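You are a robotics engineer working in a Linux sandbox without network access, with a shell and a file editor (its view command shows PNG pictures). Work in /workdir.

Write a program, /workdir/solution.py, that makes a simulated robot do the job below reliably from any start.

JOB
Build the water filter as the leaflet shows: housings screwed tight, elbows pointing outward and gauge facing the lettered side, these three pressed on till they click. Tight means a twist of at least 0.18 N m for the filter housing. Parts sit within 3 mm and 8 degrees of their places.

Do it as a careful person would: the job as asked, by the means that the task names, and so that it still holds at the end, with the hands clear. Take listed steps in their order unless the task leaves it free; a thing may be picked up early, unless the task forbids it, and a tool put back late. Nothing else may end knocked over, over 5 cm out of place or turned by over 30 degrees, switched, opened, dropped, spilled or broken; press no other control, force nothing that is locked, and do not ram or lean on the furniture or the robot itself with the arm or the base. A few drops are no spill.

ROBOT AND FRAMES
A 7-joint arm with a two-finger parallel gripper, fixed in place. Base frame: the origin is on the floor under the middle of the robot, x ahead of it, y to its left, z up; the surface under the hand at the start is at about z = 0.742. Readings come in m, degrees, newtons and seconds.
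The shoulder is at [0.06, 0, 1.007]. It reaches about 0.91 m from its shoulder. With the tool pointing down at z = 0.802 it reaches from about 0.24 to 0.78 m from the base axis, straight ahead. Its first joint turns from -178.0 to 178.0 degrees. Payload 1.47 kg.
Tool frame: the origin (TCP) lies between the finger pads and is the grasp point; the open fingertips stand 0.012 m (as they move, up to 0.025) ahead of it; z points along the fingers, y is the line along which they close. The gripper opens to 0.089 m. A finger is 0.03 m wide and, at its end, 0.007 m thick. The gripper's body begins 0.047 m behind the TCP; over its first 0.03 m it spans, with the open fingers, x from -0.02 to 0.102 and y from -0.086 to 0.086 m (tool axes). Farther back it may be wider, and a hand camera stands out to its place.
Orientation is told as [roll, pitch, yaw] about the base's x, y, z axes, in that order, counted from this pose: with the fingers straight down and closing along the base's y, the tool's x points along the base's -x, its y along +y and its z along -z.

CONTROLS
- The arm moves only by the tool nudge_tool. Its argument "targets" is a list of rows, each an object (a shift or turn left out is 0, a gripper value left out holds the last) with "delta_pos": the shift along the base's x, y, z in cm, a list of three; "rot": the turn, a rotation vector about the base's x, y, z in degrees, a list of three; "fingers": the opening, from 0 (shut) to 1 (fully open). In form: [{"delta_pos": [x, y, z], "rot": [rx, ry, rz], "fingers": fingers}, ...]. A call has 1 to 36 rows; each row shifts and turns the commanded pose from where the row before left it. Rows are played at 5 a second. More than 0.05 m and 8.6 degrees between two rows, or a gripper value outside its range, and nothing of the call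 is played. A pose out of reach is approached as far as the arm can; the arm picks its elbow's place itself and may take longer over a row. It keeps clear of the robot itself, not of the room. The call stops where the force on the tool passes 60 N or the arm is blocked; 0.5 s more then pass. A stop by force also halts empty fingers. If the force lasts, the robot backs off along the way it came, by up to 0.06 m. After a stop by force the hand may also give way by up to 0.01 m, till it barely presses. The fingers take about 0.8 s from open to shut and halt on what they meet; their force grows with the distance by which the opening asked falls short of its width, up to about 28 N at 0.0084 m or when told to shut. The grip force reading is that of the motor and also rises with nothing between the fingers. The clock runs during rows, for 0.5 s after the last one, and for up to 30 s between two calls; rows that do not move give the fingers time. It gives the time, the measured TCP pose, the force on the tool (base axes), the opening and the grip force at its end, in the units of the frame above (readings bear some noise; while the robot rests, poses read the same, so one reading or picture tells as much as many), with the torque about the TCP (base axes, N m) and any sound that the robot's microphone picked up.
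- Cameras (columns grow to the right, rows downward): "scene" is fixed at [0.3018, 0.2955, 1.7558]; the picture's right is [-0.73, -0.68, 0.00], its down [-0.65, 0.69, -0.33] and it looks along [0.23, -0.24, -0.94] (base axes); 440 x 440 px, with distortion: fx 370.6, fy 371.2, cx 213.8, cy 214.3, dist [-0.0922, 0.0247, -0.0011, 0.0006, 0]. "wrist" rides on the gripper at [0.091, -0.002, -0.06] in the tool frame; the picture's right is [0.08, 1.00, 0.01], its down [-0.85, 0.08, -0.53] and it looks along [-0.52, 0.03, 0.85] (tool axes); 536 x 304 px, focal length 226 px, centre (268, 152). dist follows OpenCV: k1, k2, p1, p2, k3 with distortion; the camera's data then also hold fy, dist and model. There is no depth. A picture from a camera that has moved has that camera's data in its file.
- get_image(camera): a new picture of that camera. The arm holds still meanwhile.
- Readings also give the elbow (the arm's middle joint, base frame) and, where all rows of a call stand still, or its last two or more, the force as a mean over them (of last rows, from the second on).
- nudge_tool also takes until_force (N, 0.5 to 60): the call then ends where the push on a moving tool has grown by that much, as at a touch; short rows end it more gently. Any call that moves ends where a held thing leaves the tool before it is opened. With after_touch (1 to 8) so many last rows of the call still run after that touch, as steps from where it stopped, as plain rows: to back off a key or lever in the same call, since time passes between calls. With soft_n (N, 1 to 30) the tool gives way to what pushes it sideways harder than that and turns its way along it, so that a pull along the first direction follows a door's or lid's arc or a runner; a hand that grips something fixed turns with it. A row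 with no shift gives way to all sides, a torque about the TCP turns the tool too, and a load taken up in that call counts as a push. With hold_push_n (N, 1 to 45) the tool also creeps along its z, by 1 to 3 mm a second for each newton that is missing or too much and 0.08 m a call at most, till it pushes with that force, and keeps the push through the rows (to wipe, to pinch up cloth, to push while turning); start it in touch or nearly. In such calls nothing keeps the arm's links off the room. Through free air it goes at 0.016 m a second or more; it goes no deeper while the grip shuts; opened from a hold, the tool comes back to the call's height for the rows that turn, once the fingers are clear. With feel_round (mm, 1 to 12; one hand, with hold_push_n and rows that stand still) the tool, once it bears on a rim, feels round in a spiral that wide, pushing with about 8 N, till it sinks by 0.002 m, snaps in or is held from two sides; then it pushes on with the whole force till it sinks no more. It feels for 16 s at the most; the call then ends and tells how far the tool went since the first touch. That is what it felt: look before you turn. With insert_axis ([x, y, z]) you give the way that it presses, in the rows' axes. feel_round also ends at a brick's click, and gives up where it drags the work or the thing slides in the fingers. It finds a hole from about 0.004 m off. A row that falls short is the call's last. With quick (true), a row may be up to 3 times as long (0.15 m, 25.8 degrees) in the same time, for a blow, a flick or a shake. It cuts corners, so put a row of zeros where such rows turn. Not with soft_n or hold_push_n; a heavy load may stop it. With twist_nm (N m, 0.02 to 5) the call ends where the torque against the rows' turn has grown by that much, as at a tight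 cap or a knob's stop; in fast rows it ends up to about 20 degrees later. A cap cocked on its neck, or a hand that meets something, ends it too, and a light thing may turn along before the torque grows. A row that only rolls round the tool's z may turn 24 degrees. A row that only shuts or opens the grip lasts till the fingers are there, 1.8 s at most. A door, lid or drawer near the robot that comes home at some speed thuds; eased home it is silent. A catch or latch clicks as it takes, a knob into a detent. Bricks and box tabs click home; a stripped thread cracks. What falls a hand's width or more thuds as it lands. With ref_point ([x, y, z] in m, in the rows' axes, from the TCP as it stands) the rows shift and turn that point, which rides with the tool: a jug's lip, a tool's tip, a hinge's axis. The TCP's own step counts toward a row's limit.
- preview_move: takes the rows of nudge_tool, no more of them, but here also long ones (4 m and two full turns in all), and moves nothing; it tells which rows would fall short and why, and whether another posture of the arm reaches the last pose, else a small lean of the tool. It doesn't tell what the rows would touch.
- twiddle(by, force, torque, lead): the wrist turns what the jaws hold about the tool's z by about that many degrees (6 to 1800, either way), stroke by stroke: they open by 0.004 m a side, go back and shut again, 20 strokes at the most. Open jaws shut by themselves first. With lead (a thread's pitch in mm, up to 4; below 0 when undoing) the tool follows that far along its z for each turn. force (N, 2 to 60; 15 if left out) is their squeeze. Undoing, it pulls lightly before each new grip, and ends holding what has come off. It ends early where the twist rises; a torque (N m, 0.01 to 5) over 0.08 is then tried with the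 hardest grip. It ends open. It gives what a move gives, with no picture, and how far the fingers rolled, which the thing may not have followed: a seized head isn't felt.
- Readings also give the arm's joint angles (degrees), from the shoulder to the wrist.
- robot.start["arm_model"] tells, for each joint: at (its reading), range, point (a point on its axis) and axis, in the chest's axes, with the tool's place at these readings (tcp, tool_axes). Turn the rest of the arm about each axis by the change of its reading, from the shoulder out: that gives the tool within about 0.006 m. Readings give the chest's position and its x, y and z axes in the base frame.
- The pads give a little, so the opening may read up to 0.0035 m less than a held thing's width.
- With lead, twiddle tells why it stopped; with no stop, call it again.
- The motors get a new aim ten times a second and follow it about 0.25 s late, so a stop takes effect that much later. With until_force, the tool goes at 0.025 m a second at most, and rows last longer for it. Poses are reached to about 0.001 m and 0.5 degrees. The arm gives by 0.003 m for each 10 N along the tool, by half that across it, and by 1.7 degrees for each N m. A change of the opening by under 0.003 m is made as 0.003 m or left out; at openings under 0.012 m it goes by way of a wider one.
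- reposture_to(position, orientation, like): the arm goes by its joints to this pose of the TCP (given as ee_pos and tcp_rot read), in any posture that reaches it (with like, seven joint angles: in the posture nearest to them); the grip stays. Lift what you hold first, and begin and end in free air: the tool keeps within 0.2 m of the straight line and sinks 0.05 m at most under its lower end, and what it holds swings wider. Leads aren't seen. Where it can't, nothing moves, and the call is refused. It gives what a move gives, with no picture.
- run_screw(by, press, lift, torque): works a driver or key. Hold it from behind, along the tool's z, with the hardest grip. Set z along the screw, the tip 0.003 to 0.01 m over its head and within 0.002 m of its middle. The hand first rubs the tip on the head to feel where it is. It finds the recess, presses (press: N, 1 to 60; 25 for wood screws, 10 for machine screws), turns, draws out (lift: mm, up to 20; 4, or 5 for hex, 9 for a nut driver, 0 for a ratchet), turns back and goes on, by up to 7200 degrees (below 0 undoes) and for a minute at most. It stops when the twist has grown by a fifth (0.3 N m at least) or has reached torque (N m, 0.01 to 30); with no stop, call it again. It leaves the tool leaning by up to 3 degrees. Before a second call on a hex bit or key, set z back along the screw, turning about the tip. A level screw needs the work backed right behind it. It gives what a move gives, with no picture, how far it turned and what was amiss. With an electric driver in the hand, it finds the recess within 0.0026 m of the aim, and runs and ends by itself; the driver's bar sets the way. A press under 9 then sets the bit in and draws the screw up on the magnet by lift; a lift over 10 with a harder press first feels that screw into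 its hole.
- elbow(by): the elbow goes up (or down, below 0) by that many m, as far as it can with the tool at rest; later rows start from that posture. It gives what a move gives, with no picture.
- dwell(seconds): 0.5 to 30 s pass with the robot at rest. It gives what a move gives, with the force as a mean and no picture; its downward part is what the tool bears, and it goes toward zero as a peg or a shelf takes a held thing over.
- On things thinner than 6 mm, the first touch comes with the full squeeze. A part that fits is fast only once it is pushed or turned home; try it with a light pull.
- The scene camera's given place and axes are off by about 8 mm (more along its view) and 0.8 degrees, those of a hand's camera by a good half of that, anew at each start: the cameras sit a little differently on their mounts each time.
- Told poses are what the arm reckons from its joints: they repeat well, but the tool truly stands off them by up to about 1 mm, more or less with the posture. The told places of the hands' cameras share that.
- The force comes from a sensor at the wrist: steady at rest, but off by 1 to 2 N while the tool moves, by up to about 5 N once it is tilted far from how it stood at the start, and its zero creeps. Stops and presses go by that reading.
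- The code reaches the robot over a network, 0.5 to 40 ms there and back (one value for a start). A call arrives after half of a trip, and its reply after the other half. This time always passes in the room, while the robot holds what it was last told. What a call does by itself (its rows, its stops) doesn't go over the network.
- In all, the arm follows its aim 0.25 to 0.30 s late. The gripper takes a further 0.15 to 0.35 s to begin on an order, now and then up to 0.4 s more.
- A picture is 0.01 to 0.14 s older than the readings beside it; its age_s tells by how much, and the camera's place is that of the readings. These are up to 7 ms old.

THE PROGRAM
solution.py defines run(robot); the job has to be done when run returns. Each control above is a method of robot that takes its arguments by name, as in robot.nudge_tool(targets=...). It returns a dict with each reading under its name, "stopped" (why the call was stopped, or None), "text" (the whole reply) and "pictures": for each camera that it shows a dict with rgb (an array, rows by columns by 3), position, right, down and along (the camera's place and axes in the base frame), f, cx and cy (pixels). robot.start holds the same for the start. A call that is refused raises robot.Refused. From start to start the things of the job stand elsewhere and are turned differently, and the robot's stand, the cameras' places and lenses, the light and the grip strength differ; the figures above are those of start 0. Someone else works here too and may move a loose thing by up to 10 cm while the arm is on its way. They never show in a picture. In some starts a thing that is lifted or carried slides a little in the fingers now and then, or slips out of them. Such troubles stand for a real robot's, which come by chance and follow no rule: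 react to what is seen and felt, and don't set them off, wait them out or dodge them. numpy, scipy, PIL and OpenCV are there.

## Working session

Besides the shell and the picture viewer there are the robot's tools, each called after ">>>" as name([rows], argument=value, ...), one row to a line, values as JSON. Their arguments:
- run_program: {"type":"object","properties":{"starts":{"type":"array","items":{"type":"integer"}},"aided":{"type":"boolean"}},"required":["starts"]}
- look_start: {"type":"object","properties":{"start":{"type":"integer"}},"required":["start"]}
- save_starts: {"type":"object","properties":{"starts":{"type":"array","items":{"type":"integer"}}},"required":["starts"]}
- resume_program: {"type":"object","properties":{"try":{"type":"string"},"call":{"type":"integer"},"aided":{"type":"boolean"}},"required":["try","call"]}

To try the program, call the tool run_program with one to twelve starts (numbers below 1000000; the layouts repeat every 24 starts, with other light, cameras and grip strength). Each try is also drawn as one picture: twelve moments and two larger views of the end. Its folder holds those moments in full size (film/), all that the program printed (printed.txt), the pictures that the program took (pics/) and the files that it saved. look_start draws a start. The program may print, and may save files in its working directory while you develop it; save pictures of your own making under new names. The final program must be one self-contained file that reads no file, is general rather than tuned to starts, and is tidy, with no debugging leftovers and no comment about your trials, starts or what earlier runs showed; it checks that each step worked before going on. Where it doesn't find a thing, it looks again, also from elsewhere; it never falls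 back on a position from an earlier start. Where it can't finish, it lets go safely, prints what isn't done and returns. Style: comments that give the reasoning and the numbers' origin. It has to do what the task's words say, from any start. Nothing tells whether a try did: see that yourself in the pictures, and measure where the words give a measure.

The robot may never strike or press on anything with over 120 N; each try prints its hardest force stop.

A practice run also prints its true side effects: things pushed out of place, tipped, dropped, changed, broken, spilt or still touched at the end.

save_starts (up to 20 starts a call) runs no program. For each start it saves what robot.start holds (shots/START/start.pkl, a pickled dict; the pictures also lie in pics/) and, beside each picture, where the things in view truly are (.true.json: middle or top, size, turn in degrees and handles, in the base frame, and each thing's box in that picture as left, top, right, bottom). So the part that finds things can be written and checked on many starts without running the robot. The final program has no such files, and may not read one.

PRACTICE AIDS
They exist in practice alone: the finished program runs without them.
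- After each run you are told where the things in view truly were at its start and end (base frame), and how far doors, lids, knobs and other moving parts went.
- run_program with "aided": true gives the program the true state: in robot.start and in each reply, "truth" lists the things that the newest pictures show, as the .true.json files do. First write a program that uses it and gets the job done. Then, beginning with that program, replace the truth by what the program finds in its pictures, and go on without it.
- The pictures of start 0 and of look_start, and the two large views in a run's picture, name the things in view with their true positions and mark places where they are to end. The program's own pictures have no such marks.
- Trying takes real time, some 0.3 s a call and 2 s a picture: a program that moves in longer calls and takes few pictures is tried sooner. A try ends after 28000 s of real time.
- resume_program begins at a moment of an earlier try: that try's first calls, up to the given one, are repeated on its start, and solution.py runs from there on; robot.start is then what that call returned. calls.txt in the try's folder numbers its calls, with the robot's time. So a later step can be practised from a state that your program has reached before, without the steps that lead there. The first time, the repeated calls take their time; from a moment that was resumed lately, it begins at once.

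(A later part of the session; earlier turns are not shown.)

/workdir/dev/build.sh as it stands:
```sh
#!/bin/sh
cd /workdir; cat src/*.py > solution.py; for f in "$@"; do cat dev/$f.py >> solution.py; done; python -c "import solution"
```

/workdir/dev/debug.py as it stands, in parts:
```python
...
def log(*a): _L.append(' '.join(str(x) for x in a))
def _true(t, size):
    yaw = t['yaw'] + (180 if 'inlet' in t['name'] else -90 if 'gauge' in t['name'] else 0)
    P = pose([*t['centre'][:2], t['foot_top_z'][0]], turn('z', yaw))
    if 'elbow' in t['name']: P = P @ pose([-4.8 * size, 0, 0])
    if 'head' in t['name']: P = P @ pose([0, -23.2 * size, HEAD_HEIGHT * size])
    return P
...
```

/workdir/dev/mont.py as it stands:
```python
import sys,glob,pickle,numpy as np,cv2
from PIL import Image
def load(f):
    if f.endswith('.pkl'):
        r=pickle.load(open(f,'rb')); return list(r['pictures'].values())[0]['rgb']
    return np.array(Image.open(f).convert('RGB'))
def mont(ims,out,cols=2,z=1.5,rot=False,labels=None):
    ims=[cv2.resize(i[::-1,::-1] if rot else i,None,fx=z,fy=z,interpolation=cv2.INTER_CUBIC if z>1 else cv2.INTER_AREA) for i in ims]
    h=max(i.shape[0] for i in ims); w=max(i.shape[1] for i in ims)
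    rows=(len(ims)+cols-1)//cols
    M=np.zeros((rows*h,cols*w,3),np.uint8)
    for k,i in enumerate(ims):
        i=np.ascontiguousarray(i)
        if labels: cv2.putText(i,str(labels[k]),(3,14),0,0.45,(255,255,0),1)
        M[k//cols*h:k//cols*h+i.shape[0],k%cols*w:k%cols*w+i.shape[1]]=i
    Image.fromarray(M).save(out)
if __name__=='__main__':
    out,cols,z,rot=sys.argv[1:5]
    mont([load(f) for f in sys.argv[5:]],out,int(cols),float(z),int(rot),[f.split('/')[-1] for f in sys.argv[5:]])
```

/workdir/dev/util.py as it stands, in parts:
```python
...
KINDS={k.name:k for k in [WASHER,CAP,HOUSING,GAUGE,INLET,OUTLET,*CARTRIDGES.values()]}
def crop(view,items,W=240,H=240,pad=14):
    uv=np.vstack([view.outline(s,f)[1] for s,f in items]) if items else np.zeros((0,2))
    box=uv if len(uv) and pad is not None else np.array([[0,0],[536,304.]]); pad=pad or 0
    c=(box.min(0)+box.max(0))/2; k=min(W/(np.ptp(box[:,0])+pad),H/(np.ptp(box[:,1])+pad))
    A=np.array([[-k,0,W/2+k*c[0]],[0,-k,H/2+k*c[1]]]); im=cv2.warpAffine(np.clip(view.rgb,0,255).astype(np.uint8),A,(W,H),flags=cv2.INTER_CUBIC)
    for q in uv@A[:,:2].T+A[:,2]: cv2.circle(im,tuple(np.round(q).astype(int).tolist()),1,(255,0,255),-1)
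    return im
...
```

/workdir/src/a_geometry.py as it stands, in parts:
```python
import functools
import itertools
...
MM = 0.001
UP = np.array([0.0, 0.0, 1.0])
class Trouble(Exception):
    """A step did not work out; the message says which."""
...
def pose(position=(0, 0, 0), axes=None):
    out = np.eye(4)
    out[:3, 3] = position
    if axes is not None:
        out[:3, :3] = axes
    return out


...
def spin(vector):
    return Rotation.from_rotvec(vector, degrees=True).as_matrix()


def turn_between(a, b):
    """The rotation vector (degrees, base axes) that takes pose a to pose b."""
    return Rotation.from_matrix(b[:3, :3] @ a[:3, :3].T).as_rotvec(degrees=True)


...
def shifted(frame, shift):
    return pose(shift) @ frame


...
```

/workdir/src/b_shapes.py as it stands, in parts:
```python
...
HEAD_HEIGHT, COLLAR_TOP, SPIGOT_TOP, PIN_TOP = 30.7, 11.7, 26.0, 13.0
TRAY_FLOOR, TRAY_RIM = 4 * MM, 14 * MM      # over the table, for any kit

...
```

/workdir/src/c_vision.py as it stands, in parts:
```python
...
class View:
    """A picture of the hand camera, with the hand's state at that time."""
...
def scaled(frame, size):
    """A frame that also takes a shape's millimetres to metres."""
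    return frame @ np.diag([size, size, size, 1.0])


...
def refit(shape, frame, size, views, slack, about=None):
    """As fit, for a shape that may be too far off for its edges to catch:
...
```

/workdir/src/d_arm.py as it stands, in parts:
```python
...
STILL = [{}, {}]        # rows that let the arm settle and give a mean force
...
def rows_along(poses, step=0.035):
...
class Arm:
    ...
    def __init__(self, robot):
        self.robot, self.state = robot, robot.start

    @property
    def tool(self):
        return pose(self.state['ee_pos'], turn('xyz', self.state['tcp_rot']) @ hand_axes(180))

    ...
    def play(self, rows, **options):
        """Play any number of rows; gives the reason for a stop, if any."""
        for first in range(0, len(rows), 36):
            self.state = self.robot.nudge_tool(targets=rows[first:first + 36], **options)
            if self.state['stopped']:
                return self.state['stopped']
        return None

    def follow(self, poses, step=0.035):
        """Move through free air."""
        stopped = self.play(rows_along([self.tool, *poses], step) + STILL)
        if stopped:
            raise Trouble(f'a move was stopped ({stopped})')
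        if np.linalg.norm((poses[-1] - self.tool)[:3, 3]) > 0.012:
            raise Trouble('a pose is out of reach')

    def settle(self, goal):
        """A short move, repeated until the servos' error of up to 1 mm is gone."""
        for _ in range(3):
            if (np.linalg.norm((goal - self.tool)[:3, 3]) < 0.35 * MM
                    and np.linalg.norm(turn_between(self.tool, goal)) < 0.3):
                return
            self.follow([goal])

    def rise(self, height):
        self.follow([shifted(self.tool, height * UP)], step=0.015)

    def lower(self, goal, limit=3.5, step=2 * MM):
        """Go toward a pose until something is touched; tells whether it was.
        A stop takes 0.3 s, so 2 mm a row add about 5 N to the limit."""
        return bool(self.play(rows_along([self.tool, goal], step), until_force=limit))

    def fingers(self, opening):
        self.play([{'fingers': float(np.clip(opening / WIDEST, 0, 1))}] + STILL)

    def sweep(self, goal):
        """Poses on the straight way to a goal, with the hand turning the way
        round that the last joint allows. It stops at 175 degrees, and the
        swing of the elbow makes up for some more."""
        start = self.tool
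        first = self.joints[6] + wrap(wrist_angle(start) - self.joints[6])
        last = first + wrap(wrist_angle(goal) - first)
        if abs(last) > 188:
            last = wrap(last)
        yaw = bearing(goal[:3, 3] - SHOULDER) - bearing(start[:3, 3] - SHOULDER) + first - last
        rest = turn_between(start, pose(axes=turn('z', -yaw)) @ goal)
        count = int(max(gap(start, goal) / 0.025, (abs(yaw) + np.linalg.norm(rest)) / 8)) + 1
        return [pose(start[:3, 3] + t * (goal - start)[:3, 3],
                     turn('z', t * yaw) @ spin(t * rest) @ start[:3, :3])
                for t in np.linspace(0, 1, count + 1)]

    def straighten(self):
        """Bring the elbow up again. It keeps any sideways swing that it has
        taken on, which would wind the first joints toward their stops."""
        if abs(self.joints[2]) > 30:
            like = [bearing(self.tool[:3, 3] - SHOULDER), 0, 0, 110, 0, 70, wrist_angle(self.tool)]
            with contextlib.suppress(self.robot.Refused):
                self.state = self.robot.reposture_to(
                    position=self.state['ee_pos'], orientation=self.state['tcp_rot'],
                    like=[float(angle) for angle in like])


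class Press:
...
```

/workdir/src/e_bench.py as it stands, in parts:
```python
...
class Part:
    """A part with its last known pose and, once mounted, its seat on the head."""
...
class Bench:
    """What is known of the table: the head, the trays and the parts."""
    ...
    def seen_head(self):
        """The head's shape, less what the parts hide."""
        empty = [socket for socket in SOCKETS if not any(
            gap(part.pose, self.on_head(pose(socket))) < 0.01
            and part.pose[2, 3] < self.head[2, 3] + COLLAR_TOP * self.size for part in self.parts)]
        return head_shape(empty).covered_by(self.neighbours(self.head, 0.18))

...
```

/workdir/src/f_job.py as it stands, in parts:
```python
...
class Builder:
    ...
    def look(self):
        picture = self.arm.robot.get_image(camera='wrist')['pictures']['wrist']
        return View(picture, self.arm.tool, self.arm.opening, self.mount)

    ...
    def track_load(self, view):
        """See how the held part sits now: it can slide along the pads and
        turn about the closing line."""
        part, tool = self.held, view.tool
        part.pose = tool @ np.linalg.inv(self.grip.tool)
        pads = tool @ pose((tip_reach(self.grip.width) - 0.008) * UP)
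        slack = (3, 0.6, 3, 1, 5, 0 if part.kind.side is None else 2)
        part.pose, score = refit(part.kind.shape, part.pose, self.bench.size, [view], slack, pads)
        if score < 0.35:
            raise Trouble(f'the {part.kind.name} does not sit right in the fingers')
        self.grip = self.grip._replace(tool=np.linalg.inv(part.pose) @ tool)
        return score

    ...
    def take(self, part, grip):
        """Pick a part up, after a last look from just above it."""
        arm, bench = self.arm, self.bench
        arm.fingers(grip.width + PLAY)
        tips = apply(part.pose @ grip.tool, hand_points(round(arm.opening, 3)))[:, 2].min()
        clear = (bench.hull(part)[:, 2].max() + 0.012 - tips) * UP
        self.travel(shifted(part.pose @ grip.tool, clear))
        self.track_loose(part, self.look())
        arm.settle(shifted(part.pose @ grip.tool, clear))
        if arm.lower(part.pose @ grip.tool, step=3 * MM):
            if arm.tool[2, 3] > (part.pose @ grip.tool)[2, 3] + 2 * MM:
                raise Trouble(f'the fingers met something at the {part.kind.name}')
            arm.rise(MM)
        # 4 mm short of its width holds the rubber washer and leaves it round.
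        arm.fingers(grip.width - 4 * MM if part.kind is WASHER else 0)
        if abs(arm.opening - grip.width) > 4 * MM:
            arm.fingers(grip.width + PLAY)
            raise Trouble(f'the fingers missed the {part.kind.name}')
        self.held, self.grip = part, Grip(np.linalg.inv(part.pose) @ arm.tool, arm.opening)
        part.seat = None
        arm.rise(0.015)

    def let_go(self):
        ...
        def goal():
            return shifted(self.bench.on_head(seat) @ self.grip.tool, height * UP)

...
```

>>> run_program(starts=[3], aided=true)

```text
start 3: the program ran to its end; ended at 8 s after 3 calls; force stops 0; side effects: none; picture: runs/010_start3/film.png
truly, at the start (base frame, m): filter head middle [0.55, 0.051, 0.776], turned -90.0 degrees; seat washer middle [0.46, 0.449, 0.756], turned -173.0 degrees; end cap middle [0.519, 0.477, 0.758], turned -37.0 degrees; sediment cartridge middle [0.602, 0.442, 0.797], turned 145.0 degrees; seat washer middle [0.428, 0.37, 0.756], turned -93.0 degrees; end cap middle [0.522, 0.392, 0.758], turned 5.0 degrees; carbon cartridge middle [0.62, 0.377, 0.797], turned -177.0 degrees; seat washer middle [0.42, 0.293, 0.756], turned 100.0 degrees; end cap middle [0.502, 0.283, 0.758], turned -171.0 degrees; softener cartridge middle [0.609, 0.275, 0.797], turned 44.0 degrees; inlet elbow middle [0.389, -0.198, 0.768], turned 45.0 degrees; outlet elbow middle [0.404, -0.322, 0.768], turned -32.0 degrees; filter housing middle [0.545, -0.156, 0.817], turned -147.0 degrees; pressure gauge middle [0.446, -0.234, 0.78], turned 12.0 degrees; filter housing middle [0.536, -0.262, 0.817], turned -79.0 degrees; filter housing middle [0.537, -0.37, 0.817], turned -63.0 degrees
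truly, at the end (base frame, m): filter head middle [0.55, 0.051, 0.776], turned -90.0 degrees; seat washer middle [0.46, 0.449, 0.756], turned -173.0 degrees; end cap middle [0.519, 0.477, 0.758], turned -37.0 degrees; sediment cartridge middle [0.602, 0.442, 0.797], turned 145.0 degrees; seat washer middle [0.428, 0.37, 0.756], turned -93.0 degrees; end cap middle [0.522, 0.392, 0.758], turned 5.0 degrees; carbon cartridge middle [0.62, 0.377, 0.797], turned -177.0 degrees; seat washer middle [0.42, 0.293, 0.756], turned 100.0 degrees; end cap middle [0.502, 0.283, 0.758], turned -171.0 degrees; softener cartridge middle [0.609, 0.275, 0.797], turned 44.0 degrees; inlet elbow middle [0.389, -0.198, 0.768], turned 45.0 degrees; outlet elbow middle [0.404, -0.322, 0.768], turned -32.0 degrees; filter housing middle [0.545, -0.156, 0.817], turned -147.0 degrees; pressure gauge middle [0.446, -0.234, 0.78], turned 12.0 degrees; filter housing middle [0.536, -0.262, 0.817], turned -79.0 degrees; filter housing middle [0.537, -0.37, 0.817], turned -63.0 degrees
e "solution.py", line 1380, in run
    for kind, seat in steps(builder.survey()):
                            ~~~~~~~~~~~~~~^^
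  File "solution.py", line 1426, in g
    try: r = f(self, *a, **k)
             ~^^^^^^^^^^^^^^^
  File "solution.py", line 1103, in survey
    self.go_home()
    ~~~~~~~~~~~~^^
  File "solution.py", line 1426, in g
    try: r = f(self, *a, **k)
             ~^^^^^^^^^^^^^^^
  File "solution.py", line 1024, in go_home
    self.arm.straighten()
    ~~~~~~~~~~~~~~~~~~~^^
  File "solution.py", line 758, in straighten
    with contextlib.suppress(self.robot.Refused):
         ^^^^^^^^^^
NameError: name 'contextlib' is not defined. Did you forget to import 'contextlib'?
```

```bash
cd /workdir && sed -i 's/^import functools/import contextlib\nimport functools/' src/a_geometry.py && dev/build.sh debug && wc -l src/*; python -m pyflakes solution.py 2>&1 | head -5
```

```text
   83 src/a_geometry.py
  205 src/b_shapes.py
  356 src/c_vision.py
  158 src/d_arm.py
  196 src/e_bench.py
  388 src/f_job.py
 1386 total
python3.13: No module named pyflakes
```

>>> run_program(starts=[3], aided=true)

```text
start 3: the program ran to its end; ended at 364 s after 243 calls; force stops 0; side effects: none; picture: runs/011_start3/film.png
truly, at the start (base frame, m): filter head middle [0.55, 0.051, 0.776], turned -90.0 degrees; seat washer middle [0.46, 0.449, 0.756], turned -173.0 degrees; end cap middle [0.519, 0.477, 0.758], turned -37.0 degrees; sediment cartridge middle [0.602, 0.442, 0.797], turned 145.0 degrees; seat washer middle [0.428, 0.37, 0.756], turned -93.0 degrees; end cap middle [0.522, 0.392, 0.758], turned 5.0 degrees; carbon cartridge middle [0.62, 0.377, 0.797], turned -177.0 degrees; seat washer middle [0.42, 0.293, 0.756], turned 100.0 degrees; end cap middle [0.502, 0.283, 0.758], turned -171.0 degrees; softener cartridge middle [0.609, 0.275, 0.797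], turned 44.0 degrees; inlet elbow middle [0.389, -0.198, 0.768], turned 45.0 degrees; outlet elbow middle [0.404, -0.322, 0.768], turned -32.0 degrees; filter housing middle [0.545, -0.156, 0.817], turned -147.0 degrees; pressure gauge middle [0.446, -0.234, 0.78], turned 12.0 degrees; filter housing middle [0.536, -0.262, 0.817], turned -79.0 degrees; filter housing middle [0.537, -0.37, 0.817], turned -63.0 degrees
truly, at the end (base frame, m): filter head middle [0.55, 0.051, 0.776], turned -90.0 degrees; seat washer middle [0.577, 0.134, 0.798], turned 168.0 degrees; end cap middle [0.519, 0.477, 0.758], turned -37.0 degrees; sediment cartridge middle [0.602, 0.442, 0.797], turned 145.0 degrees; seat washer middle [0.568, 0.051, 0.783], turned -86.0 degrees; end cap middle [0.522, 0.392, 0.758], turned 5.0 degrees; carbon cartridge middle [0.62, 0.377, 0.797], turned -177.0 degrees; seat washer middle [0.568, -0.032, 0.783], turned 99.0 degrees; end cap middle [0.502, 0.283, 0.758], turned -171.0 degrees; softener cartridge middle [0.609, 0.275, 0.797], turned 44.0 degrees; inlet elbow middle [0.389, -0.198, 0.768], turned 45.0 degrees; outlet elbow middle [0.404, -0.322, 0.768], turned -32.0 degrees; filter housing middle [0.545, -0.156, 0.817], turned -147.0 degrees; pressure gauge middle [0.446, -0.234, 0.78], turned 12.0 degrees; filter housing middle [0.536, -0.262, 0.817], turned -79.0 degrees; filter housing middle [0.537, -0.37, 0.817], turned -63.0 degrees
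Trying again: the seat washer is not on its seat.
Trying again: there is no room to take the seat washer.
Trying again: there is no room to take the seat washer.
Not done: the seat washer could not be mounted.
```

```bash
cd /workdir; d=$(ls -d runs/* | tail -1); grep -v '^    #' $d/log.txt | grep -v -E '^  [a-z]' | cut -c1-150 | head -120
```

```text
   mount [ 1.9 -0.3 -7.3] [-0.4  0.  -0.1] size 0.9775  ERR [-0.2 -0.7  1.4 -0.4] tilt 0/0.0
   found end cap [501.6 281.9 753.5]  ERR [-0.4 -1.1  2.5  0. ] tilt 0/0.0
   found end cap [522.8 390.7 753.3]  ERR [ 0.8 -1.3  2.3  0. ] tilt 0/0.0
   found end cap [519.4 476.2 752.8]  ERR [ 0.4 -0.8  1.8  0. ] tilt 0/0.0
   found filter housing [ 544.3 -156.9  753. ]  ERR [-0.7 -0.9  2.   0. ] tilt 0/0.0
   found filter housing [ 535.9 -370.5  752.3]  ERR [-1.1 -0.5  1.3  0. ] tilt 0/0.0
   found filter housing [ 534.9 -263.   753. ]  ERR [-1.1 -1.   2.   0. ] tilt 0/0.0
   found seat washer [420.4 291.8 753. ]  ERR [ 0.4 -1.2  2.   0. ] tilt 0/0.0
   found seat washer [460.5 447.6 752.6]  ERR [ 0.5 -1.4  1.6  0. ] tilt 0/0.0
   found seat washer [429.  368.3 753.2]  ERR [ 1.  -1.7  2.2  0. ] tilt 0/0.0
   found inlet elbow [ 391.5 -195.8  753.4]  ERR [-0.8 -1.1  2.4  0.5] tilt 0/0.0
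   found outlet elbow [ 398.8 -320.1  753.7]  ERR [-1.3 -0.5  2.7 -3.4] tilt 0/0.0
   found pressure gauge [ 445.5 -234.8  753.3]  ERR [-0.5 -0.8  2.3  2.9] tilt 0/0.0
   found carbon cartridge [619.7 375.6 753.7]  ERR [-0.3 -1.4  2.7  0. ] tilt 0/0.0
   found sediment cartridge [602.2 441.1 753.3]  ERR [ 0.2 -0.9  2.3  0. ] tilt 0/0.0
   found softener cartridge [608.7 273.5 753.5]  ERR [-0.3 -1.5  2.5  0. ] tilt 0/0.0
   trays [array([290., 320.]), array([280., 322.])]
> mount_part seat washer (call 31)
   loose v11 seat washer 0.77 moved [ 1.1  0.2 -0.1]  ERR [ 1.5 -1.   1.9  0. ] tilt 0/0.0
   load v12 seat washer 0.91 slid [-6.2  0.2  5.9] [-0.1 -3.7  0. ]  ERR [-5.6 -0.4 -3.8  0. ] tilt 0/3.9
   head v12 0.91 moved [ 0.6 -0.2 -0. ]  ERR [ 0.4 -1.   1.4 -0.4] tilt 0/0.0
   load v13 seat washer 0.89 slid [ 0.9  0.2 -1. ] [-0.2  0.3  0. ]  ERR [-3.9 -0.6 -2.4  0. ] tilt 4/0.6
   head v13 0.94 moved [-0.1  0.1 -0. ]  ERR [ 0.3 -0.8  1.4 -0.5] tilt 0/0.0
   load v14 seat washer 0.91 slid [-0.8 -0.4  0.7] [ 0.2 -2.9 -0. ]  ERR [-4.4 -0.9 -3.3  0. ] tilt 2/2.9
   head v14 0.92 moved [-0.1  0.3  0. ]  ERR [ 0.1 -0.6  1.4 -0.5] tilt 0/0.0
   load v15 seat washer 0.86 slid [ 1.1  0.2 -2.4] [-0.2 -7.1  0. ]  ERR [-2.9 -1.1 -1.1  0. ] tilt 5/7.3
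   head v15 0.94 moved [-0.1 -0.2 -0. ]  ERR [ 0.  -0.7  1.4 -0.5] tilt 0/0.0
   load v16 seat washer 0.75 slid [ 0.5  0.2 -0.4] [-0.3  0.1  0. ]  ERR [-1.4 -0.8 -1.7  0. ] tilt 3/0.2
   head v16 0.96 moved [ 0.5 -0.1  0.1]  ERR [ 0.5 -0.8  1.4 -0.4] tilt 0/0.0
   load v17 seat washer 0.75 slid [ 0.1 -0.   0.3] [-0.2 -0.7 -0. ]  ERR [-1.9 -1.  -2.4  0. ] tilt 1/0.9
   head v17 0.96 moved [ 0.  -0.1  0. ]  ERR [ 0.6 -0.9  1.4 -0.4] tilt 0/0.0
   load v18 seat washer 0.82 slid [-2.1 -0.   0.9] [-0.  -9.1  0. ]  ERR [-3.4 -0.3 -2.9  0. ] tilt 2/9.1
   head v18 0.96 moved [-0.   0.1  0. ]  ERR [ 0.5 -0.9  1.4 -0.3] tilt 0/0.0
   load v19 seat washer 0.94 slid [ 0.8  0.3 -0.7] [-0.1  3.3 -0. ]  ERR [-0.8 -0.9 -0.4  0. ] tilt 8/3.5
   head v19 0.96 moved [-0.1 -0.1 -0.1]  ERR [ 0.5 -0.9  1.4 -0.4] tilt 0/0.0
   load v20 seat washer 0.92 slid [ 0.2 -0.4 -0.3] [0.2 0.3 0. ]  ERR [-1.9 -0.8 -1.2  0. ] tilt 5/0.3
   head v20 0.97 moved [-0.2  0.   0.1]  ERR [ 0.3 -0.9  1.4 -0.4] tilt 0/0.0
   load v21 seat washer 0.92 slid [ 0.   0.1 -0.2] [-0.1  0.7 -0. ]  ERR [-1.3 -0.3 -1.3  0. ] tilt 4/0.5
   head v21 0.98 moved [0.1 0.1 0. ]  ERR [ 0.4 -0.8  1.4 -0.4] tilt 0/0.0
   load v22 seat washer 0.84 slid [ 0.8  0.1 -1.2] [-0.2 -5.5  0. ]  ERR [-1.9 -0.3  0.2  0. ] tilt 5/5.6
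   head v22 0.97 moved [0.  0.1 0. ]  ERR [ 0.4 -0.7  1.4 -0.3] tilt 0/0.0
   load v23 seat washer 0.94 slid [-0.4 -0.1 -0.2] [-0.2 -1.7 -0. ]  ERR [-1.4 -0.4 -1.   0. ] tilt 3/1.6
   head v23 0.97 moved [-0.2  0.1 -0.1]  ERR [ 0.2 -0.6  1.4 -0.4] tilt 0/0.0
   head v24 0.97 moved [-0.   0.1 -0. ]  ERR [ 0.1 -0.5  1.4 -0.5] tilt 0/0.0
   seat v24 seat washer 0.83 off [ 0.5  0.  -0.5] [ 0.   0.3 -0. ]  ERR [-0.6 -0.9  1.9  0. ] tilt 0/0.0
> mount_part seat washer (call 118)
   loose v25 seat washer 0.85 moved [ 1.1  0.7 -0.1]  ERR [ 2.1 -1.   2.1  0. ] tilt 0/0.0
   load v26 seat washer 0.85 slid [-6.  -0.3  5.8] [ 0.2 -3.6 -0. ]  ERR [-4.8 -0.5 -4.6  0. ] tilt 0/3.8
   head v26 0.93 moved [ 0.4 -0.4  0.3]  ERR [ 0.5 -0.9  1.4 -0.2] tilt 0/0.0
   load v27 seat washer 0.83 slid [-3.5 -0.1  2.4] [ 0.1 -4.3 -0. ]  ERR [-7.4 -0.4 -6.5  0. ] tilt 4/4.2
   head v27 0.93 moved [-0.4 -0.  -0.1]  ERR [ 0.1 -0.9  1.4 -0.3] tilt 0/0.0
   load v28 seat washer 0.81 slid [ 3.1  0.2 -2.4] [-0.2  4.2 -0. ]  ERR [-4.  -0.3 -2.4  0. ] tilt 8/4.3
   head v28 0.95 moved [ 0.4 -0.2  0.1]  ERR [ 0.5 -1.1  1.4 -0.2] tilt 0/0.0
   load v29 seat washer 0.83 slid [-0.3  0.  -0.1] [-0. -1.  0.]  ERR [-4.9 -1.3 -3.2  0. ] tilt 4/1.2
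   head v29 0.93 moved [-0.1 -0.1  0. ]  ERR [ 0.4 -1.1  1.4 -0.2] tilt 0/0.0
   load v30 seat washer 0.90 slid [-3.6 -0.3  3.1] [ 0.1 -9.6 -0. ]  ERR [-8.1 -0.1 -8.   0. ] tilt 2/9.7
   head v30 0.92 moved [-0.  0.  0.]  ERR [ 0.4 -1.1  1.4 -0.2] tilt 0/0.0
   load v31 seat washer 0.84 slid [ 3.1  0.3 -2.9] [-0.2  5.4 -0. ]  ERR [-3.9 -0.8 -3.1  0. ] tilt 12/5.5
   head v31 0.97 moved [-0.1  0.1 -0.2]  ERR [ 0.3 -1.   1.4 -0.4] tilt 0/0.0
   load v32 seat washer 0.89 slid [-0.4  0.   0.5] [-0.  -1.2  0. ]  ERR [-4.5 -0.9 -4.1  0. ] tilt 6/1.5
   head v32 0.97 moved [-0. -0.  0.]  ERR [ 0.2 -1.   1.4 -0.3] tilt 0/0.0
   load v33 seat washer 0.82 slid [ 2.1 -0.1 -2.6] [ 0.1 -3.3  0. ]  ERR [-2.7 -0.7 -3.4  0. ] tilt 1/3.4
   head v33 0.97 moved [ 0.2 -0.   0. ]  ERR [ 0.4 -1.   1.4 -0.3] tilt 0/0.0
   load v34 seat washer 0.83 slid [-0.6  0.2  0.2] [-0.1 -2.   0. ]  ERR [-3.3 -0.8 -2.6  0. ] tilt 2/2.2
   head v34 0.97 moved [-0.2  0.1 -0. ]  ERR [ 0.2 -1.   1.4 -0.4] tilt 0/0.0
   head v35 0.98 moved [ 0.1  0.3 -0. ]  ERR [ 0.3 -0.7  1.4 -0.4] tilt 0/0.0
   seat v35 seat washer 0.64 off [ 0.4  0.4 -0.3] [-0.1  0.1 -0. ]  ERR [ 0.2 -0.9  1.9  0. ] tilt 0/0.0
> mount_part seat washer (call 170)
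   loose v36 seat washer 0.90 moved [ 0.6  0.5 -0. ]  ERR [ 1.  -0.9  1.6  0. ] tilt 0/0.0
   load v37 seat washer 0.76 slid [-4.8 -0.2  4.2] [ 0.1 -2.8 -0. ]  ERR [-3.9 -1.2 -3.6  0. ] tilt 0/2.5
   head v37 0.94 moved [ 1.3  0.1 -0.3]  ERR [ 1.6 -0.6  1.4 -0.6] tilt 0/0.0
   load v38 seat washer 0.73 slid [ 1.  -0.3 -1.1] [ 0.1  1.2 -0. ]  ERR [-2.5 -0.9 -1.6  0. ] tilt 3/1.2
   head v38 0.94 moved [-0.3  0.1  0.1]  ERR [ 1.3 -0.5  1.4 -0.6] tilt 0/0.0
   load v39 seat washer 0.83 slid [-6.5  0.2  5.1] [ -0.2 -11.6   0. ]  ERR [-9.1 -1.1 -7.6  0. ] tilt 1/11.7
   head v39 0.95 moved [ 0.1 -0.1 -0. ]  ERR [ 1.4 -0.6  1.4 -0.6] tilt 0/0.0
   load v40 seat washer 0.84 slid [ 2.4  0.  -1.5] [-0.   3.2 -0. ]  ERR [-4.5 -0.4 -4.7  0. ] tilt 11/3.0
   head v40 0.96 moved [-0.2  0.   0. ]  ERR [ 1.1 -0.6  1.4 -0.5] tilt 0/0.0
   head v41 0.92 moved [ 0.3  0.  -0. ]  ERR [ 1.4 -0.5  1.4 -0.5] tilt 0/0.0
  !! inspect v41 score 0.54 the seat washer is not on its seat
   refound seat washer [571.7 132.  796.3]  ERR [-5.3 -2.  16.3  0. ] tilt 78/92.9
  !! mount_once v46 score 0.54 there is no room to take the seat washer
   refound seat washer [571.5 132.  796.3]  ERR [-5.5 -2.  16.3  0. ] tilt 78/93.2
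  !! mount_once v51 score 0.54 there is no room to take the seat washer
   refound seat washer [571.6 132.1 796.4]  ERR [-5.4 -1.9 16.4  0. ] tilt 78/93.1
  !! mount_part v56 score 0.54 the seat washer could not be mounted
END calls 243 pictures 57 cpu 29
```

```bash
cd /workdir && cat >> dev/util.py <<'E'
from PIL import Image
def load_run(d):
    d=glob.glob(f'/workdir/runs/{d}*')[-1]; V=pickle.load(open(d+'/views.pkl','rb'))['views']
    for v in V: v['file']=f"{d}/pics/{v['n']:03d}_wrist.png"
    return V
def view_of(v):
    return View(dict(v['pic'],rgb=np.array(Image.open(v['file']).convert('RGB'))),v['tool'],v['w'],v['mount'])
def bench_of(v):
    b=Bench(v['head'],v['size']); b.trays=v['trays']
    for n,P,s in v['parts']: p=Part(KINDS[n],P.copy()); p.seat=s; b.parts.append(p)
    return b
E
cat > dev/t5.py <<'E'
from util import *
V=load_run(sys.argv[1]); ims=[]
for i in map(int,sys.argv[2:]):
    v=V[i]; w=view_of(v); b=bench_of(v); p=b.parts[v['held']]; P=w.tool@np.linalg.inv(v['grip'][0])
    F,s=refit(p.kind.shape,P,b.size,[w],(3,.6,3,1,5,0),w.tool@pose(UP*.016))
    ims+=[crop(w,[(p.kind.shape,scaled(P,b.size))],360,300,50),crop(w,[(p.kind.shape,scaled(F,b.size))],360,300,50),crop(w,[(b.seen_head(),scaled(b.head,b.size))],536,300,None)]
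mont(ims,'tmp/m.png',3,1)
E
python dev/t5.py 011 12 26 37; sed -n '/ measure_head/,/load v13/p' runs/011_start3/log.txt | grep '#' | tail -22 | cut -c1-200
```

```text
    # 16 t31.1 nud 16  [0.5518, 0.0498, 1.0003] [0.3, 0.2, 179.2] F [0.26, -0.06, 0.06] T [-0.02, 0.06, 0.0] w 0.0 20.6 q3,7 22.5 8.0 
    # 17 t35.9 nud 21  [0.5518, 0.05, 0.8596] [-0.4, -0.1, -40.5] F [0.12, 0.15, 0.05] T [-0.02, -0.02, 0.0] w 0.0 20.3 q3,7 33.5 -125.4 
    # 19 t39.4 nud 14  [0.5516, 0.0492, 0.93] [0.1, 18.0, -105.6] F [0.52, 0.42, 0.21] T [-0.06, 0.08, 0.02] w 0.0 19.7 q3,7 29.5 -86.5 
    # 21 t44.5 nud 22  [0.5518, 0.0491, 0.9307] [0.3, 18.2, 104.4] F [-0.04, -0.37, -0.22] T [0.03, 0.05, -0.01] w 0.0 20.5 q3,7 44.1 105.2 
    # 23 t48.0 nud 14  [0.5521, 0.0492, 0.8584] [-0.2, 0.0, 39.4] F [0.56, 0.03, 0.03] T [0.0, 0.08, 0.0] w 0.0 19.8 q3,7 36.8 155.4 
    # 25 t53.5 nud 24  [0.552, 0.0499, 0.8905] [0.1, 24.8, 179.9] F [0.39, 0.02, -0.27] T [-0.01, 0.02, 0.0] w 0.0 20.1 q3,7 45.9 12.2 
    # 27 t55.7 nud 7  [0.5521, 0.0494, 0.8594] [0.0, 0.1, 179.2] F [0.43, 0.12, 0.04] T [0.0, 0.09, 0.0] w 0.0 20.3 q3,7 46.0 18.5 
    # 29 t57.4 nud 5  [0.518, 0.0944, 0.8206] [0.2, -0.2, 179.7] F [0.78, 0.02, -0.39] T [-0.03, 0.05, 0.0] w 0.0 20.0 q3,7 45.4 26.0 
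    # 30 t60.9 nud 36 {'until_force': 3.5} [0.5186, 0.0939, 0.8038] [0.2, -0.1, 179.7] F [-0.3, -0.1, 1.0] T [0.0, 0.02, 0.0] w 0.0 20.5 q3,7 43.4 27.7 ["stopped in row 15: the force on the tool chang
    # 31 t63.0 nud 8  [0.5185, 0.0945, 0.8836] [0.3, -0.2, 179.7] F [0.24, 0.33, 0.05] T [-0.04, 0.07, 0.0] w 0.0 20.6 q3,7 48.9 18.5 
    # 32 t81.5 nud 3  [0.5184, 0.0946, 0.8834] [0.3, -0.2, 179.7] F [0.24, 0.44, -0.15] T [-0.07, 0.02, 0.0] w 0.046 0.1 q3,7 48.9 18.5 
    # 33 t85.0 nud 15  [0.42, 0.2911, 0.797] [-0.2, 0.1, 179.7] F [0.3, 0.59, -0.05] T [-0.1, 0.04, 0.0] w 0.046 0.1 q3,7 47.9 58.0 
    # 35 t86.2 nud 3  [0.4222, 0.2923, 0.7971] [0.0, 0.0, 179.9] F [0.09, 0.38, 0.17] T [-0.05, 0.04, 0.0] w 0.046 0.1 q3,7 47.6 57.8 
    # 36 t87.4 nud 3  [0.4207, 0.2918, 0.7961] [0.0, 0.0, 179.9] F [-0.07, 0.27, 0.06] T [0.0, 0.04, 0.0] w 0.046 0.1 q3,7 47.6 57.9 
    # 37 t88.5 nud 3  [0.4222, 0.2921, 0.7971] [0.0, 0.0, 179.9] F [-0.05, 0.13, 0.2] T [-0.01, -0.01, 0.0] w 0.046 0.0 q3,7 47.6 57.8 
    # 38 t90.2 nud 6 {'until_force': 3.5} [0.421, 0.292, 0.7787] [0.0, 0.0, 179.9] F [0.1, 0.2, -0.1] T [-0.03, 0.02, 0.01] w 0.046 0.0 q3,7 44.9 59.9 
    # 39 t91.9 nud 3  [0.421, 0.2919, 0.7788] [0.0, 0.0, 179.9] F [0.21, 0.18, 0.25] T [-0.03, 0.03, 0.0] w 0.0308 7.2 q3,7 44.9 59.9 
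    # 40 t93.3 nud 4  [0.4212, 0.2924, 0.7937] [0.0, 0.0, 179.9] F [0.17, 0.22, -0.17] T [-0.02, 0.03, 0.0] w 0.0308 6.7 q3,7 46.8 58.1 
    # 41 t98.0 nud 21  [0.5671, -0.0333, 0.841] [0.1, -0.2, 179.9] F [0.3, 0.16, -0.05] T [-0.04, 0.0, 0.0] w 0.0308 6.9 q3,7 40.6 9.8 
    # 43 t99.3 nud 3  [0.5707, -0.0333, 0.8466] [0.0, 3.9, 179.1] F [0.48, 0.22, 0.02] T [-0.05, 0.05, 0.0] w 0.0308 7.2 q3,7 41.1 9.9 Traceback (most recent call last):
  File "/workdir/dev/t5.py", line 4, in <module>
    v=V[i]; w=view_of(v); b=bench_of(v); p=b.parts[v['held']]; P=w.tool@np.linalg.inv(v['grip'][0])
              ~~~~~~~^^^
  File "/workdir/dev/util.py", line 28, in view_of
    return View(dict(v['pic'],rgb=np.array(Image.open(v['file']).convert('RGB'))),v['tool'],v['w'],v['mount'])
                                           ~~~~~~~~~~^^^^^^^^^^^
    fp = builtins.open(filename, "rb")
FileNotFoundError: [Errno 2] No such file or directory: '/workdir/runs/011_start3/pics/042_wrist.png'
```

View /workdir/tmp/m.png

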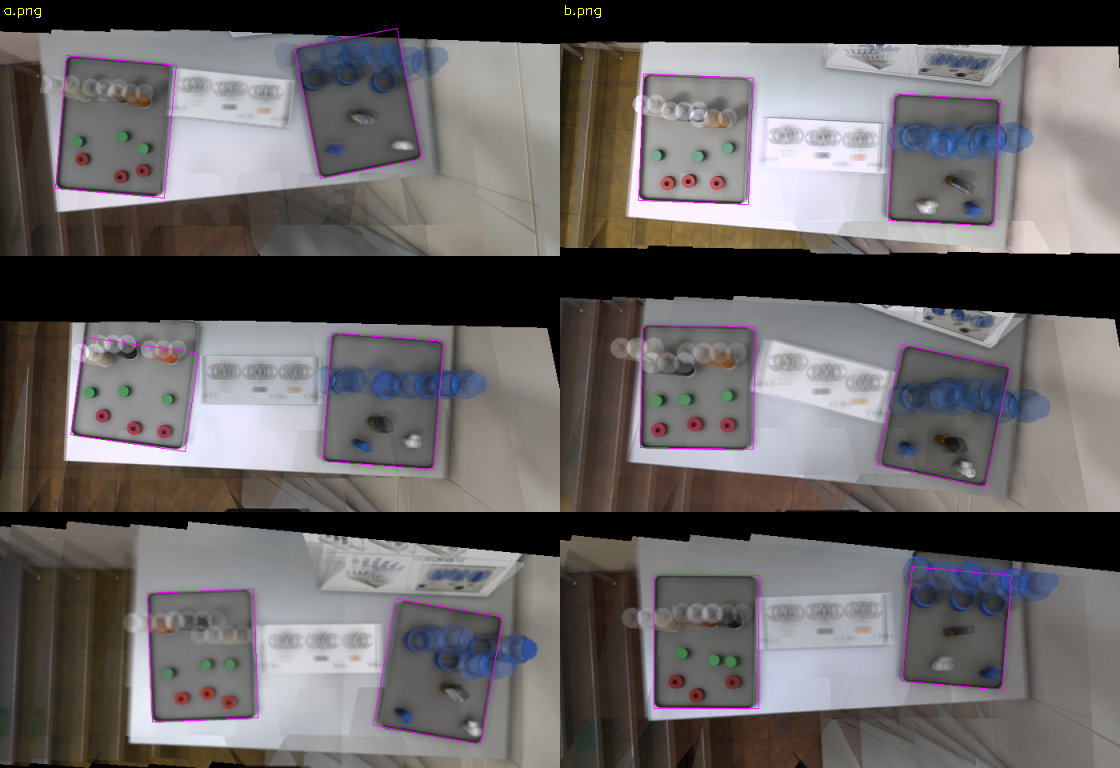

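```bash
cd /workdir && ls runs/011_start3/pics | grep png | head -20 | tr '\n' ' '; sed -n '33,39p' runs/011_start3/calls.txt | cut -c1-250; cat > solution.py <<'E'
import numpy as np
def run(robot):
    np.set_printoptions(precision=1,suppress=True,linewidth=200)
    r=robot.reposture_to(position=[.55,.05,.92],orientation=[0,0,180],like=[5,0,0,110,0,70,0])
    aim=np.array(r['ee_pos'])*1e3
    def go(d,n=1,still=2,**k):
        nonlocal aim
        r=robot.nudge_tool(targets=[{'delta_pos':[x/10/n for x in d]}]*n+[{}]*still,**k); aim=aim+d
        print(d,n,still,k or '',np.array(r['ee_pos'])*1e3-aim,r['tcp_rot'],r['t'])
    go([0,0,0]);go([0,0,0])
    go([0,0,-60],2);go([0,0,0]);go([0,0,0])
    go([1,0,0]);go([-1,0,0]);go([.3,0,0]);go([.3,0,0]);go([.3,0,0]);go([-.3,0,0]);go([-.3,0,0]);go([-.3,0,0])
    go([1,0,0],5);go([-1,0,0],5);go([0,1,0]);go([0,-1,0]);go([0,0,1]);go([0,0,-1])
    go([0,0,-5],5,0,until_force=4);go([0,0,-5],5,0,until_force=4);go([0,0,-5],5,0,until_force=4);go([0,0,15],1)
    go([5,0,0]);go([0,0,-5],5,0,until_force=4);go([-5,0,0]);go([0,0,-5],5,0,until_force=4)
E
```

```text
000_scene.png 000_wrist.png 009_wrist.png 011_wrist.png 013_wrist.png 016_wrist.png 018_wrist.png 022_wrist.png 025_wrist.png 028_wrist.png 030_wrist.png 033_wrist.png 035_wrist.png 043_wrist.png 053_wrist.png 056_wrist.png 068_wrist.png 077_wrist.png 079_wrist.png 091_wrist.png 33 85.0 s nudge_tool
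34 85.1 s get_image
35 86.2 s nudge_tool
36 87.4 s nudge_tool
37 88.5 s nudge_tool
38 90.2 s nudge_tool
39 91.9 s nudge_tool
```

>>> run_program(starts=[3], aided=true)

```text
start 3: the program ran to its end; ended at 38 s after 28 calls; force stops 0; side effects: none; picture: runs/012_start3/film.png
truly, at the start (base frame, m): filter head middle [0.55, 0.051, 0.776], turned -90.0 degrees; seat washer middle [0.46, 0.449, 0.756], turned -173.0 degrees; end cap middle [0.519, 0.477, 0.758], turned -37.0 degrees; sediment cartridge middle [0.602, 0.442, 0.797], turned 145.0 degrees; seat washer middle [0.428, 0.37, 0.756], turned -93.0 degrees; end cap middle [0.522, 0.392, 0.758], turned 5.0 degrees; carbon cartridge middle [0.62, 0.377, 0.797], turned -177.0 degrees; seat washer middle [0.42, 0.293, 0.756], turned 100.0 degrees; end cap middle [0.502, 0.283, 0.758], turned -171.0 degrees; softener cartridge middle [0.609, 0.275, 0.797], turned 44.0 degrees; inlet elbow middle [0.389, -0.198, 0.768], turned 45.0 degrees; outlet elbow middle [0.404, -0.322, 0.768], turned -32.0 degrees; filter housing middle [0.545, -0.156, 0.817], turned -147.0 degrees; pressure gauge middle [0.446, -0.234, 0.78], turned 12.0 degrees; filter housing middle [0.536, -0.262, 0.817], turned -79.0 degrees; filter housing middle [0.537, -0.37, 0.817], turned -63.0 degrees
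truly, at the end (base frame, m): filter head middle [0.55, 0.051, 0.776], turned -90.0 degrees; seat washer middle [0.46, 0.449, 0.756], turned -173.0 degrees; end cap middle [0.519, 0.477, 0.758], turned -37.0 degrees; sediment cartridge middle [0.602, 0.442, 0.797], turned 145.0 degrees; seat washer middle [0.428, 0.37, 0.756], turned -93.0 degrees; end cap middle [0.522, 0.392, 0.758], turned 5.0 degrees; carbon cartridge middle [0.62, 0.377, 0.797], turned -177.0 degrees; seat washer middle [0.42, 0.293, 0.756], turned 100.0 degrees; end cap middle [0.502, 0.283, 0.758], turned -171.0 degrees; softener cartridge middle [0.609, 0.275, 0.797], turned 44.0 degrees; inlet elbow middle [0.389, -0.198, 0.768], turned 45.0 degrees; outlet elbow middle [0.404, -0.322, 0.768], turned -32.0 degrees; filter housing middle [0.545, -0.156, 0.817], turned -147.0 degrees; pressure gauge middle [0.446, -0.234, 0.78], turned 12.0 degrees; filter housing middle [0.536, -0.262, 0.817], turned -79.0 degrees; parts tray middle [0.498, -0.256, 0.754], turned -94.0 degrees
[0, 0, 0] 1 2  [0.  0.  0.4] [0.2, 0.0, -179.8] 4.8
[0, 0, 0] 1 2  [0.  0.  0.3] [0.2, 0.0, -179.8] 5.9
[0, 0, -60] 2 2  [-0.1  0.4  0.9] [0.2, 0.0, -179.8] 7.2
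[0, 0, 0] 1 2  [-0.1  0.4  1. ] [0.2, 0.0, -179.8] 8.3
[0, 0, 0] 1 2  [-0.2  0.4  1. ] [0.2, 0.0, -179.8] 9.4
[1, 0, 0] 1 2  [0.1 0.8 0.8] [0.2, 0.0, -179.8] 10.6
[-1, 0, 0] 1 2  [0.2 1.1 0.7] [0.2, 0.0, -179.8] 11.7
[0.3, 0, 0] 1 2  [0.  1.1 0.7] [0.2, 0.0, -179.8] 12.8
[0.3, 0, 0] 1 2  [-0.3  1.1  0.7] [0.2, 0.0, -179.8] 13.9
[0.3, 0, 0] 1 2  [0.  0.5 0.7] [0.2, 0.0, -179.8] 15.1
[-0.3, 0, 0] 1 2  [0.3 0.5 0.8] [0.2, 0.0, -179.8] 16.2
[-0.3, 0, 0] 1 2  [-0.2  1.3  0.8] [0.2, 0.0, -179.8] 17.3
[-0.3, 0, 0] 1 2  [0.1 1.3 0.7] [0.2, 0.0, -179.8] 18.4
[1, 0, 0] 5 2  [0.  0.6 0.7] [0.2, 0.0, -179.8] 20.4
[-1, 0, 0] 5 2  [0.2 1.2 0.9] [0.2, 0.0, -179.8] 22.3
[0, 1, 0] 1 2  [0.2 0.2 0.8] [0.2, 0.0, -179.8] 23.4
[0, -1, 0] 1 2  [0.2 1.2 0.8] [0.2, 0.0, -179.8] 24.5
[0, 0, 1] 1 2  [-0.4  0.4  0.6] [0.2, 0.0, -179.8] 25.7
[0, 0, -1] 1 2  [-0.1  0.4  0.4] [0.2, 0.0, -179.8] 26.8
[0, 0, -5] 5 0 {'until_force': 4} [0.1 0.6 0.7] [0.2, 0.0, -179.8] 28.3
[0, 0, -5] 5 0 {'until_force': 4} [0.5 0.6 1. ] [0.2, 0.0, -179.8] 29.8
[0, 0, -5] 5 0 {'until_force': 4} [0.3 0.9 0.6] [0.2, 0.0, -179.8] 31.4
[0, 0, 15] 1 2  [-0.5  0.6  0.2] [0.2, 0.0, -179.8] 32.5
[5, 0, 0] 1 2  [0.2 0.4 0.8] [0.2, 0.0, -179.8] 33.6
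[0, 0, -5] 5 0 {'until_force': 4} [0.5 0.6 0.2] [0.2, 0.0, -179.8] 35.1
[-5, 0, 0] 1 2  [0.  0.7 1. ] [0.2, 0.0, -179.8] 36.3
[0, 0, -5] 5 0 {'until_force': 4} [0.3 0.9 0.9] [0.2, 0.0, -179.8] 37.8
```

```bash
cd /workdir && python - <<'E'
p='dev/util.py'; s=open(p).read()
s=s.replace('''    for v in V: v['file']=f"{d}/pics/{v['n']:03d}_wrist.png"
''','''    F=sorted(glob.glob(d+'/pics/*wrist*.png'),key=lambda f:(int(f.split('/')[-1].split('_')[0]),f))[-len(V):]
    assert len(F)==len(V),(len(F),len(V))
    for v,f in zip(V,F): v['file']=f
''')
open(p,'w').write(s)
E
python dev/t5.py 011 12 26 37; df -h /workdir | tail -1
```

```text
/dev/vda        252G  1.6G   80G   2% /
```

View /workdir/tmp/m.png

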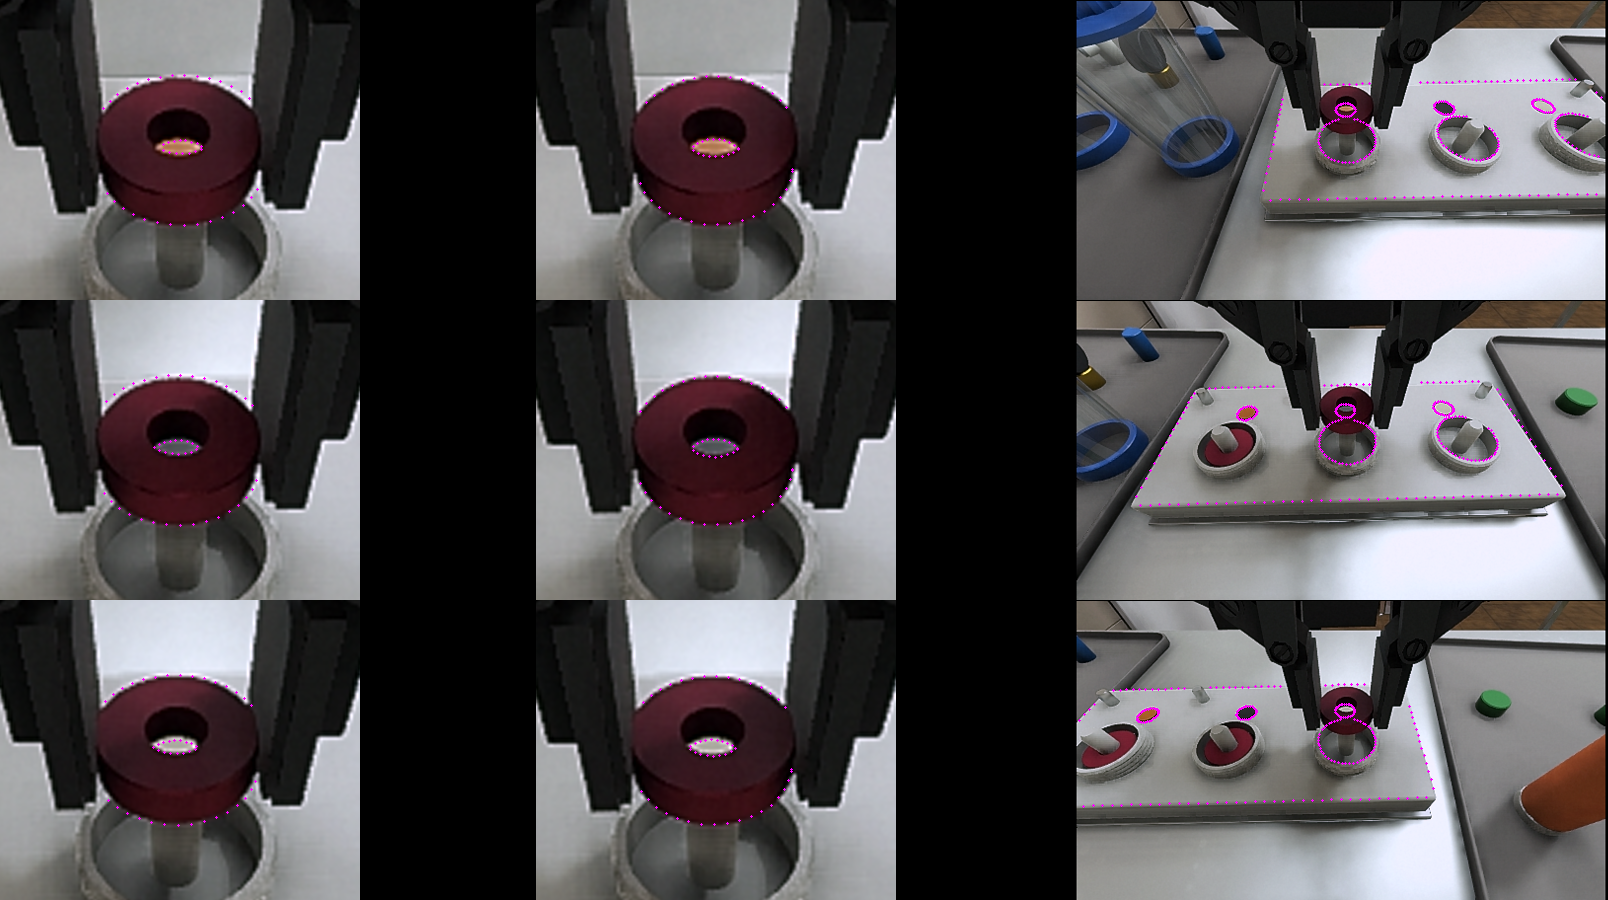

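```bash
cd /workdir && python - <<'E'
import json,glob,numpy as np
d=[]
for n in range(12):
    T=json.load(open(glob.glob(f'shots/{n}/pics/*scene.true.json')[0])); T=T if isinstance(T,list) else T['things']
    h=[t for t in T if 'head' in t['name']]
    if h: d.append(np.mean([t['foot_top_z'][0]-h[0]['foot_top_z'][0] for t in T if t['name'].split()[-1] in('washer','cap','cartridge','housing','elbow','gauge')]))
print(np.round(d,4),np.mean(d))
p='src/d_arm.py'; s=open(p).read()
s=s.replace('''        self.robot, self.state = robot, robot.start
''','''        self.robot, self.state = robot, robot.start
        # Rows move the commanded pose. The measured one scatters about it by
        # 0.4 mm, so moves are planned from a copy of the commanded one.
        self.aim = self.tool
''')
s=s.replace('''            if self.state['stopped']:
                return self.state['stopped']
        return None
''','''            if self.state['stopped']:
                self.aim = self.tool
                return self.state['stopped']
        for done in rows:
            self.aim = pose(self.aim[:3, 3] + np.divide(done.get('delta_pos', 0), 100),
                            spin(done.get('rot', (0, 0, 0))) @ self.aim[:3, :3])
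        return None
''')
a=s.index("    def follow("); b=s.index("    def fingers(")
s=s[:a]+'''    def follow(self, poses, step=0.035):
        """Move through free air."""
        stopped = self.play(rows_along([self.aim, *poses], step) + STILL)
        if stopped:
            raise Trouble(f'a move was stopped ({stopped})')
        # Let the copy drift toward the readings, lest errors add up.
        miss, twist = (self.tool - self.aim)[:3, 3], turn_between(self.aim, self.tool)
        share = 0.35 if np.linalg.norm(miss) < 1.5 * MM and np.linalg.norm(twist) < 1 else 1
        self.aim = pose(self.aim[:3, 3] + share * miss, spin(share * twist) @ self.aim[:3, :3])
        if np.linalg.norm(miss) > 0.015:
            raise Trouble('a pose is out of reach')

    def go(self, goal):
        """A short and gentle move."""
        self.follow([goal], step=0.012)

    def rise(self, height):
        self.go(shifted(self.aim, height * UP))

    def lower(self, goal, limit=3.5, step=2 * MM):
        """Go toward a pose until something is touched; tells whether it was.
        A stop takes 0.3 s, so 2 mm a row add about 5 N to the limit."""
        return bool(self.play(rows_along([self.aim, goal], step), until_force=limit))

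'''+s[b:]
s=s.replace("        start = self.tool\n","        start = self.aim\n")
s=s.replace('''                    like=[float(angle) for angle in like])
''','''                    like=[float(angle) for angle in like])
                self.aim = self.tool
''')
open(p,'w').write(s)
p='src/f_job.py'; s=open(p).read()
s=s.replace("arm.settle(","arm.go(")
s=s.replace("slack = (3, 0.6, 3, 1, 5, 0 if","slack = (3, 0.6, 0.05, 0, 0, 0 if")
s=s.replace('''        part.seat = None
        arm.rise(0.015)''','''        part.seat = None
        self.track_load(self.look())
        arm.rise(0.015)''')
s=s.replace('''                self.arm.go(goal())
                return''','''                return''')
open(p,'w').write(s)
E
sed -i 's/TRAY_FLOOR, TRAY_RIM = 4 \* MM/TRAY_FLOOR, TRAY_RIM = 3.5 * MM/' src/b_shapes.py
cat > dev/lg <<'E'
#!/bin/sh
grep -v '^    #' /workdir/runs/$1*/log.txt | grep -v -E '^  [a-z]' | cut -c1-${2:-150}
E
chmod +x dev/lg; dev/build.sh debug
```

```text
[0.004 0.004 0.004 0.003 0.005 0.003 0.004 0.004 0.004 0.004 0.005 0.004] 0.0040000000000000036
```

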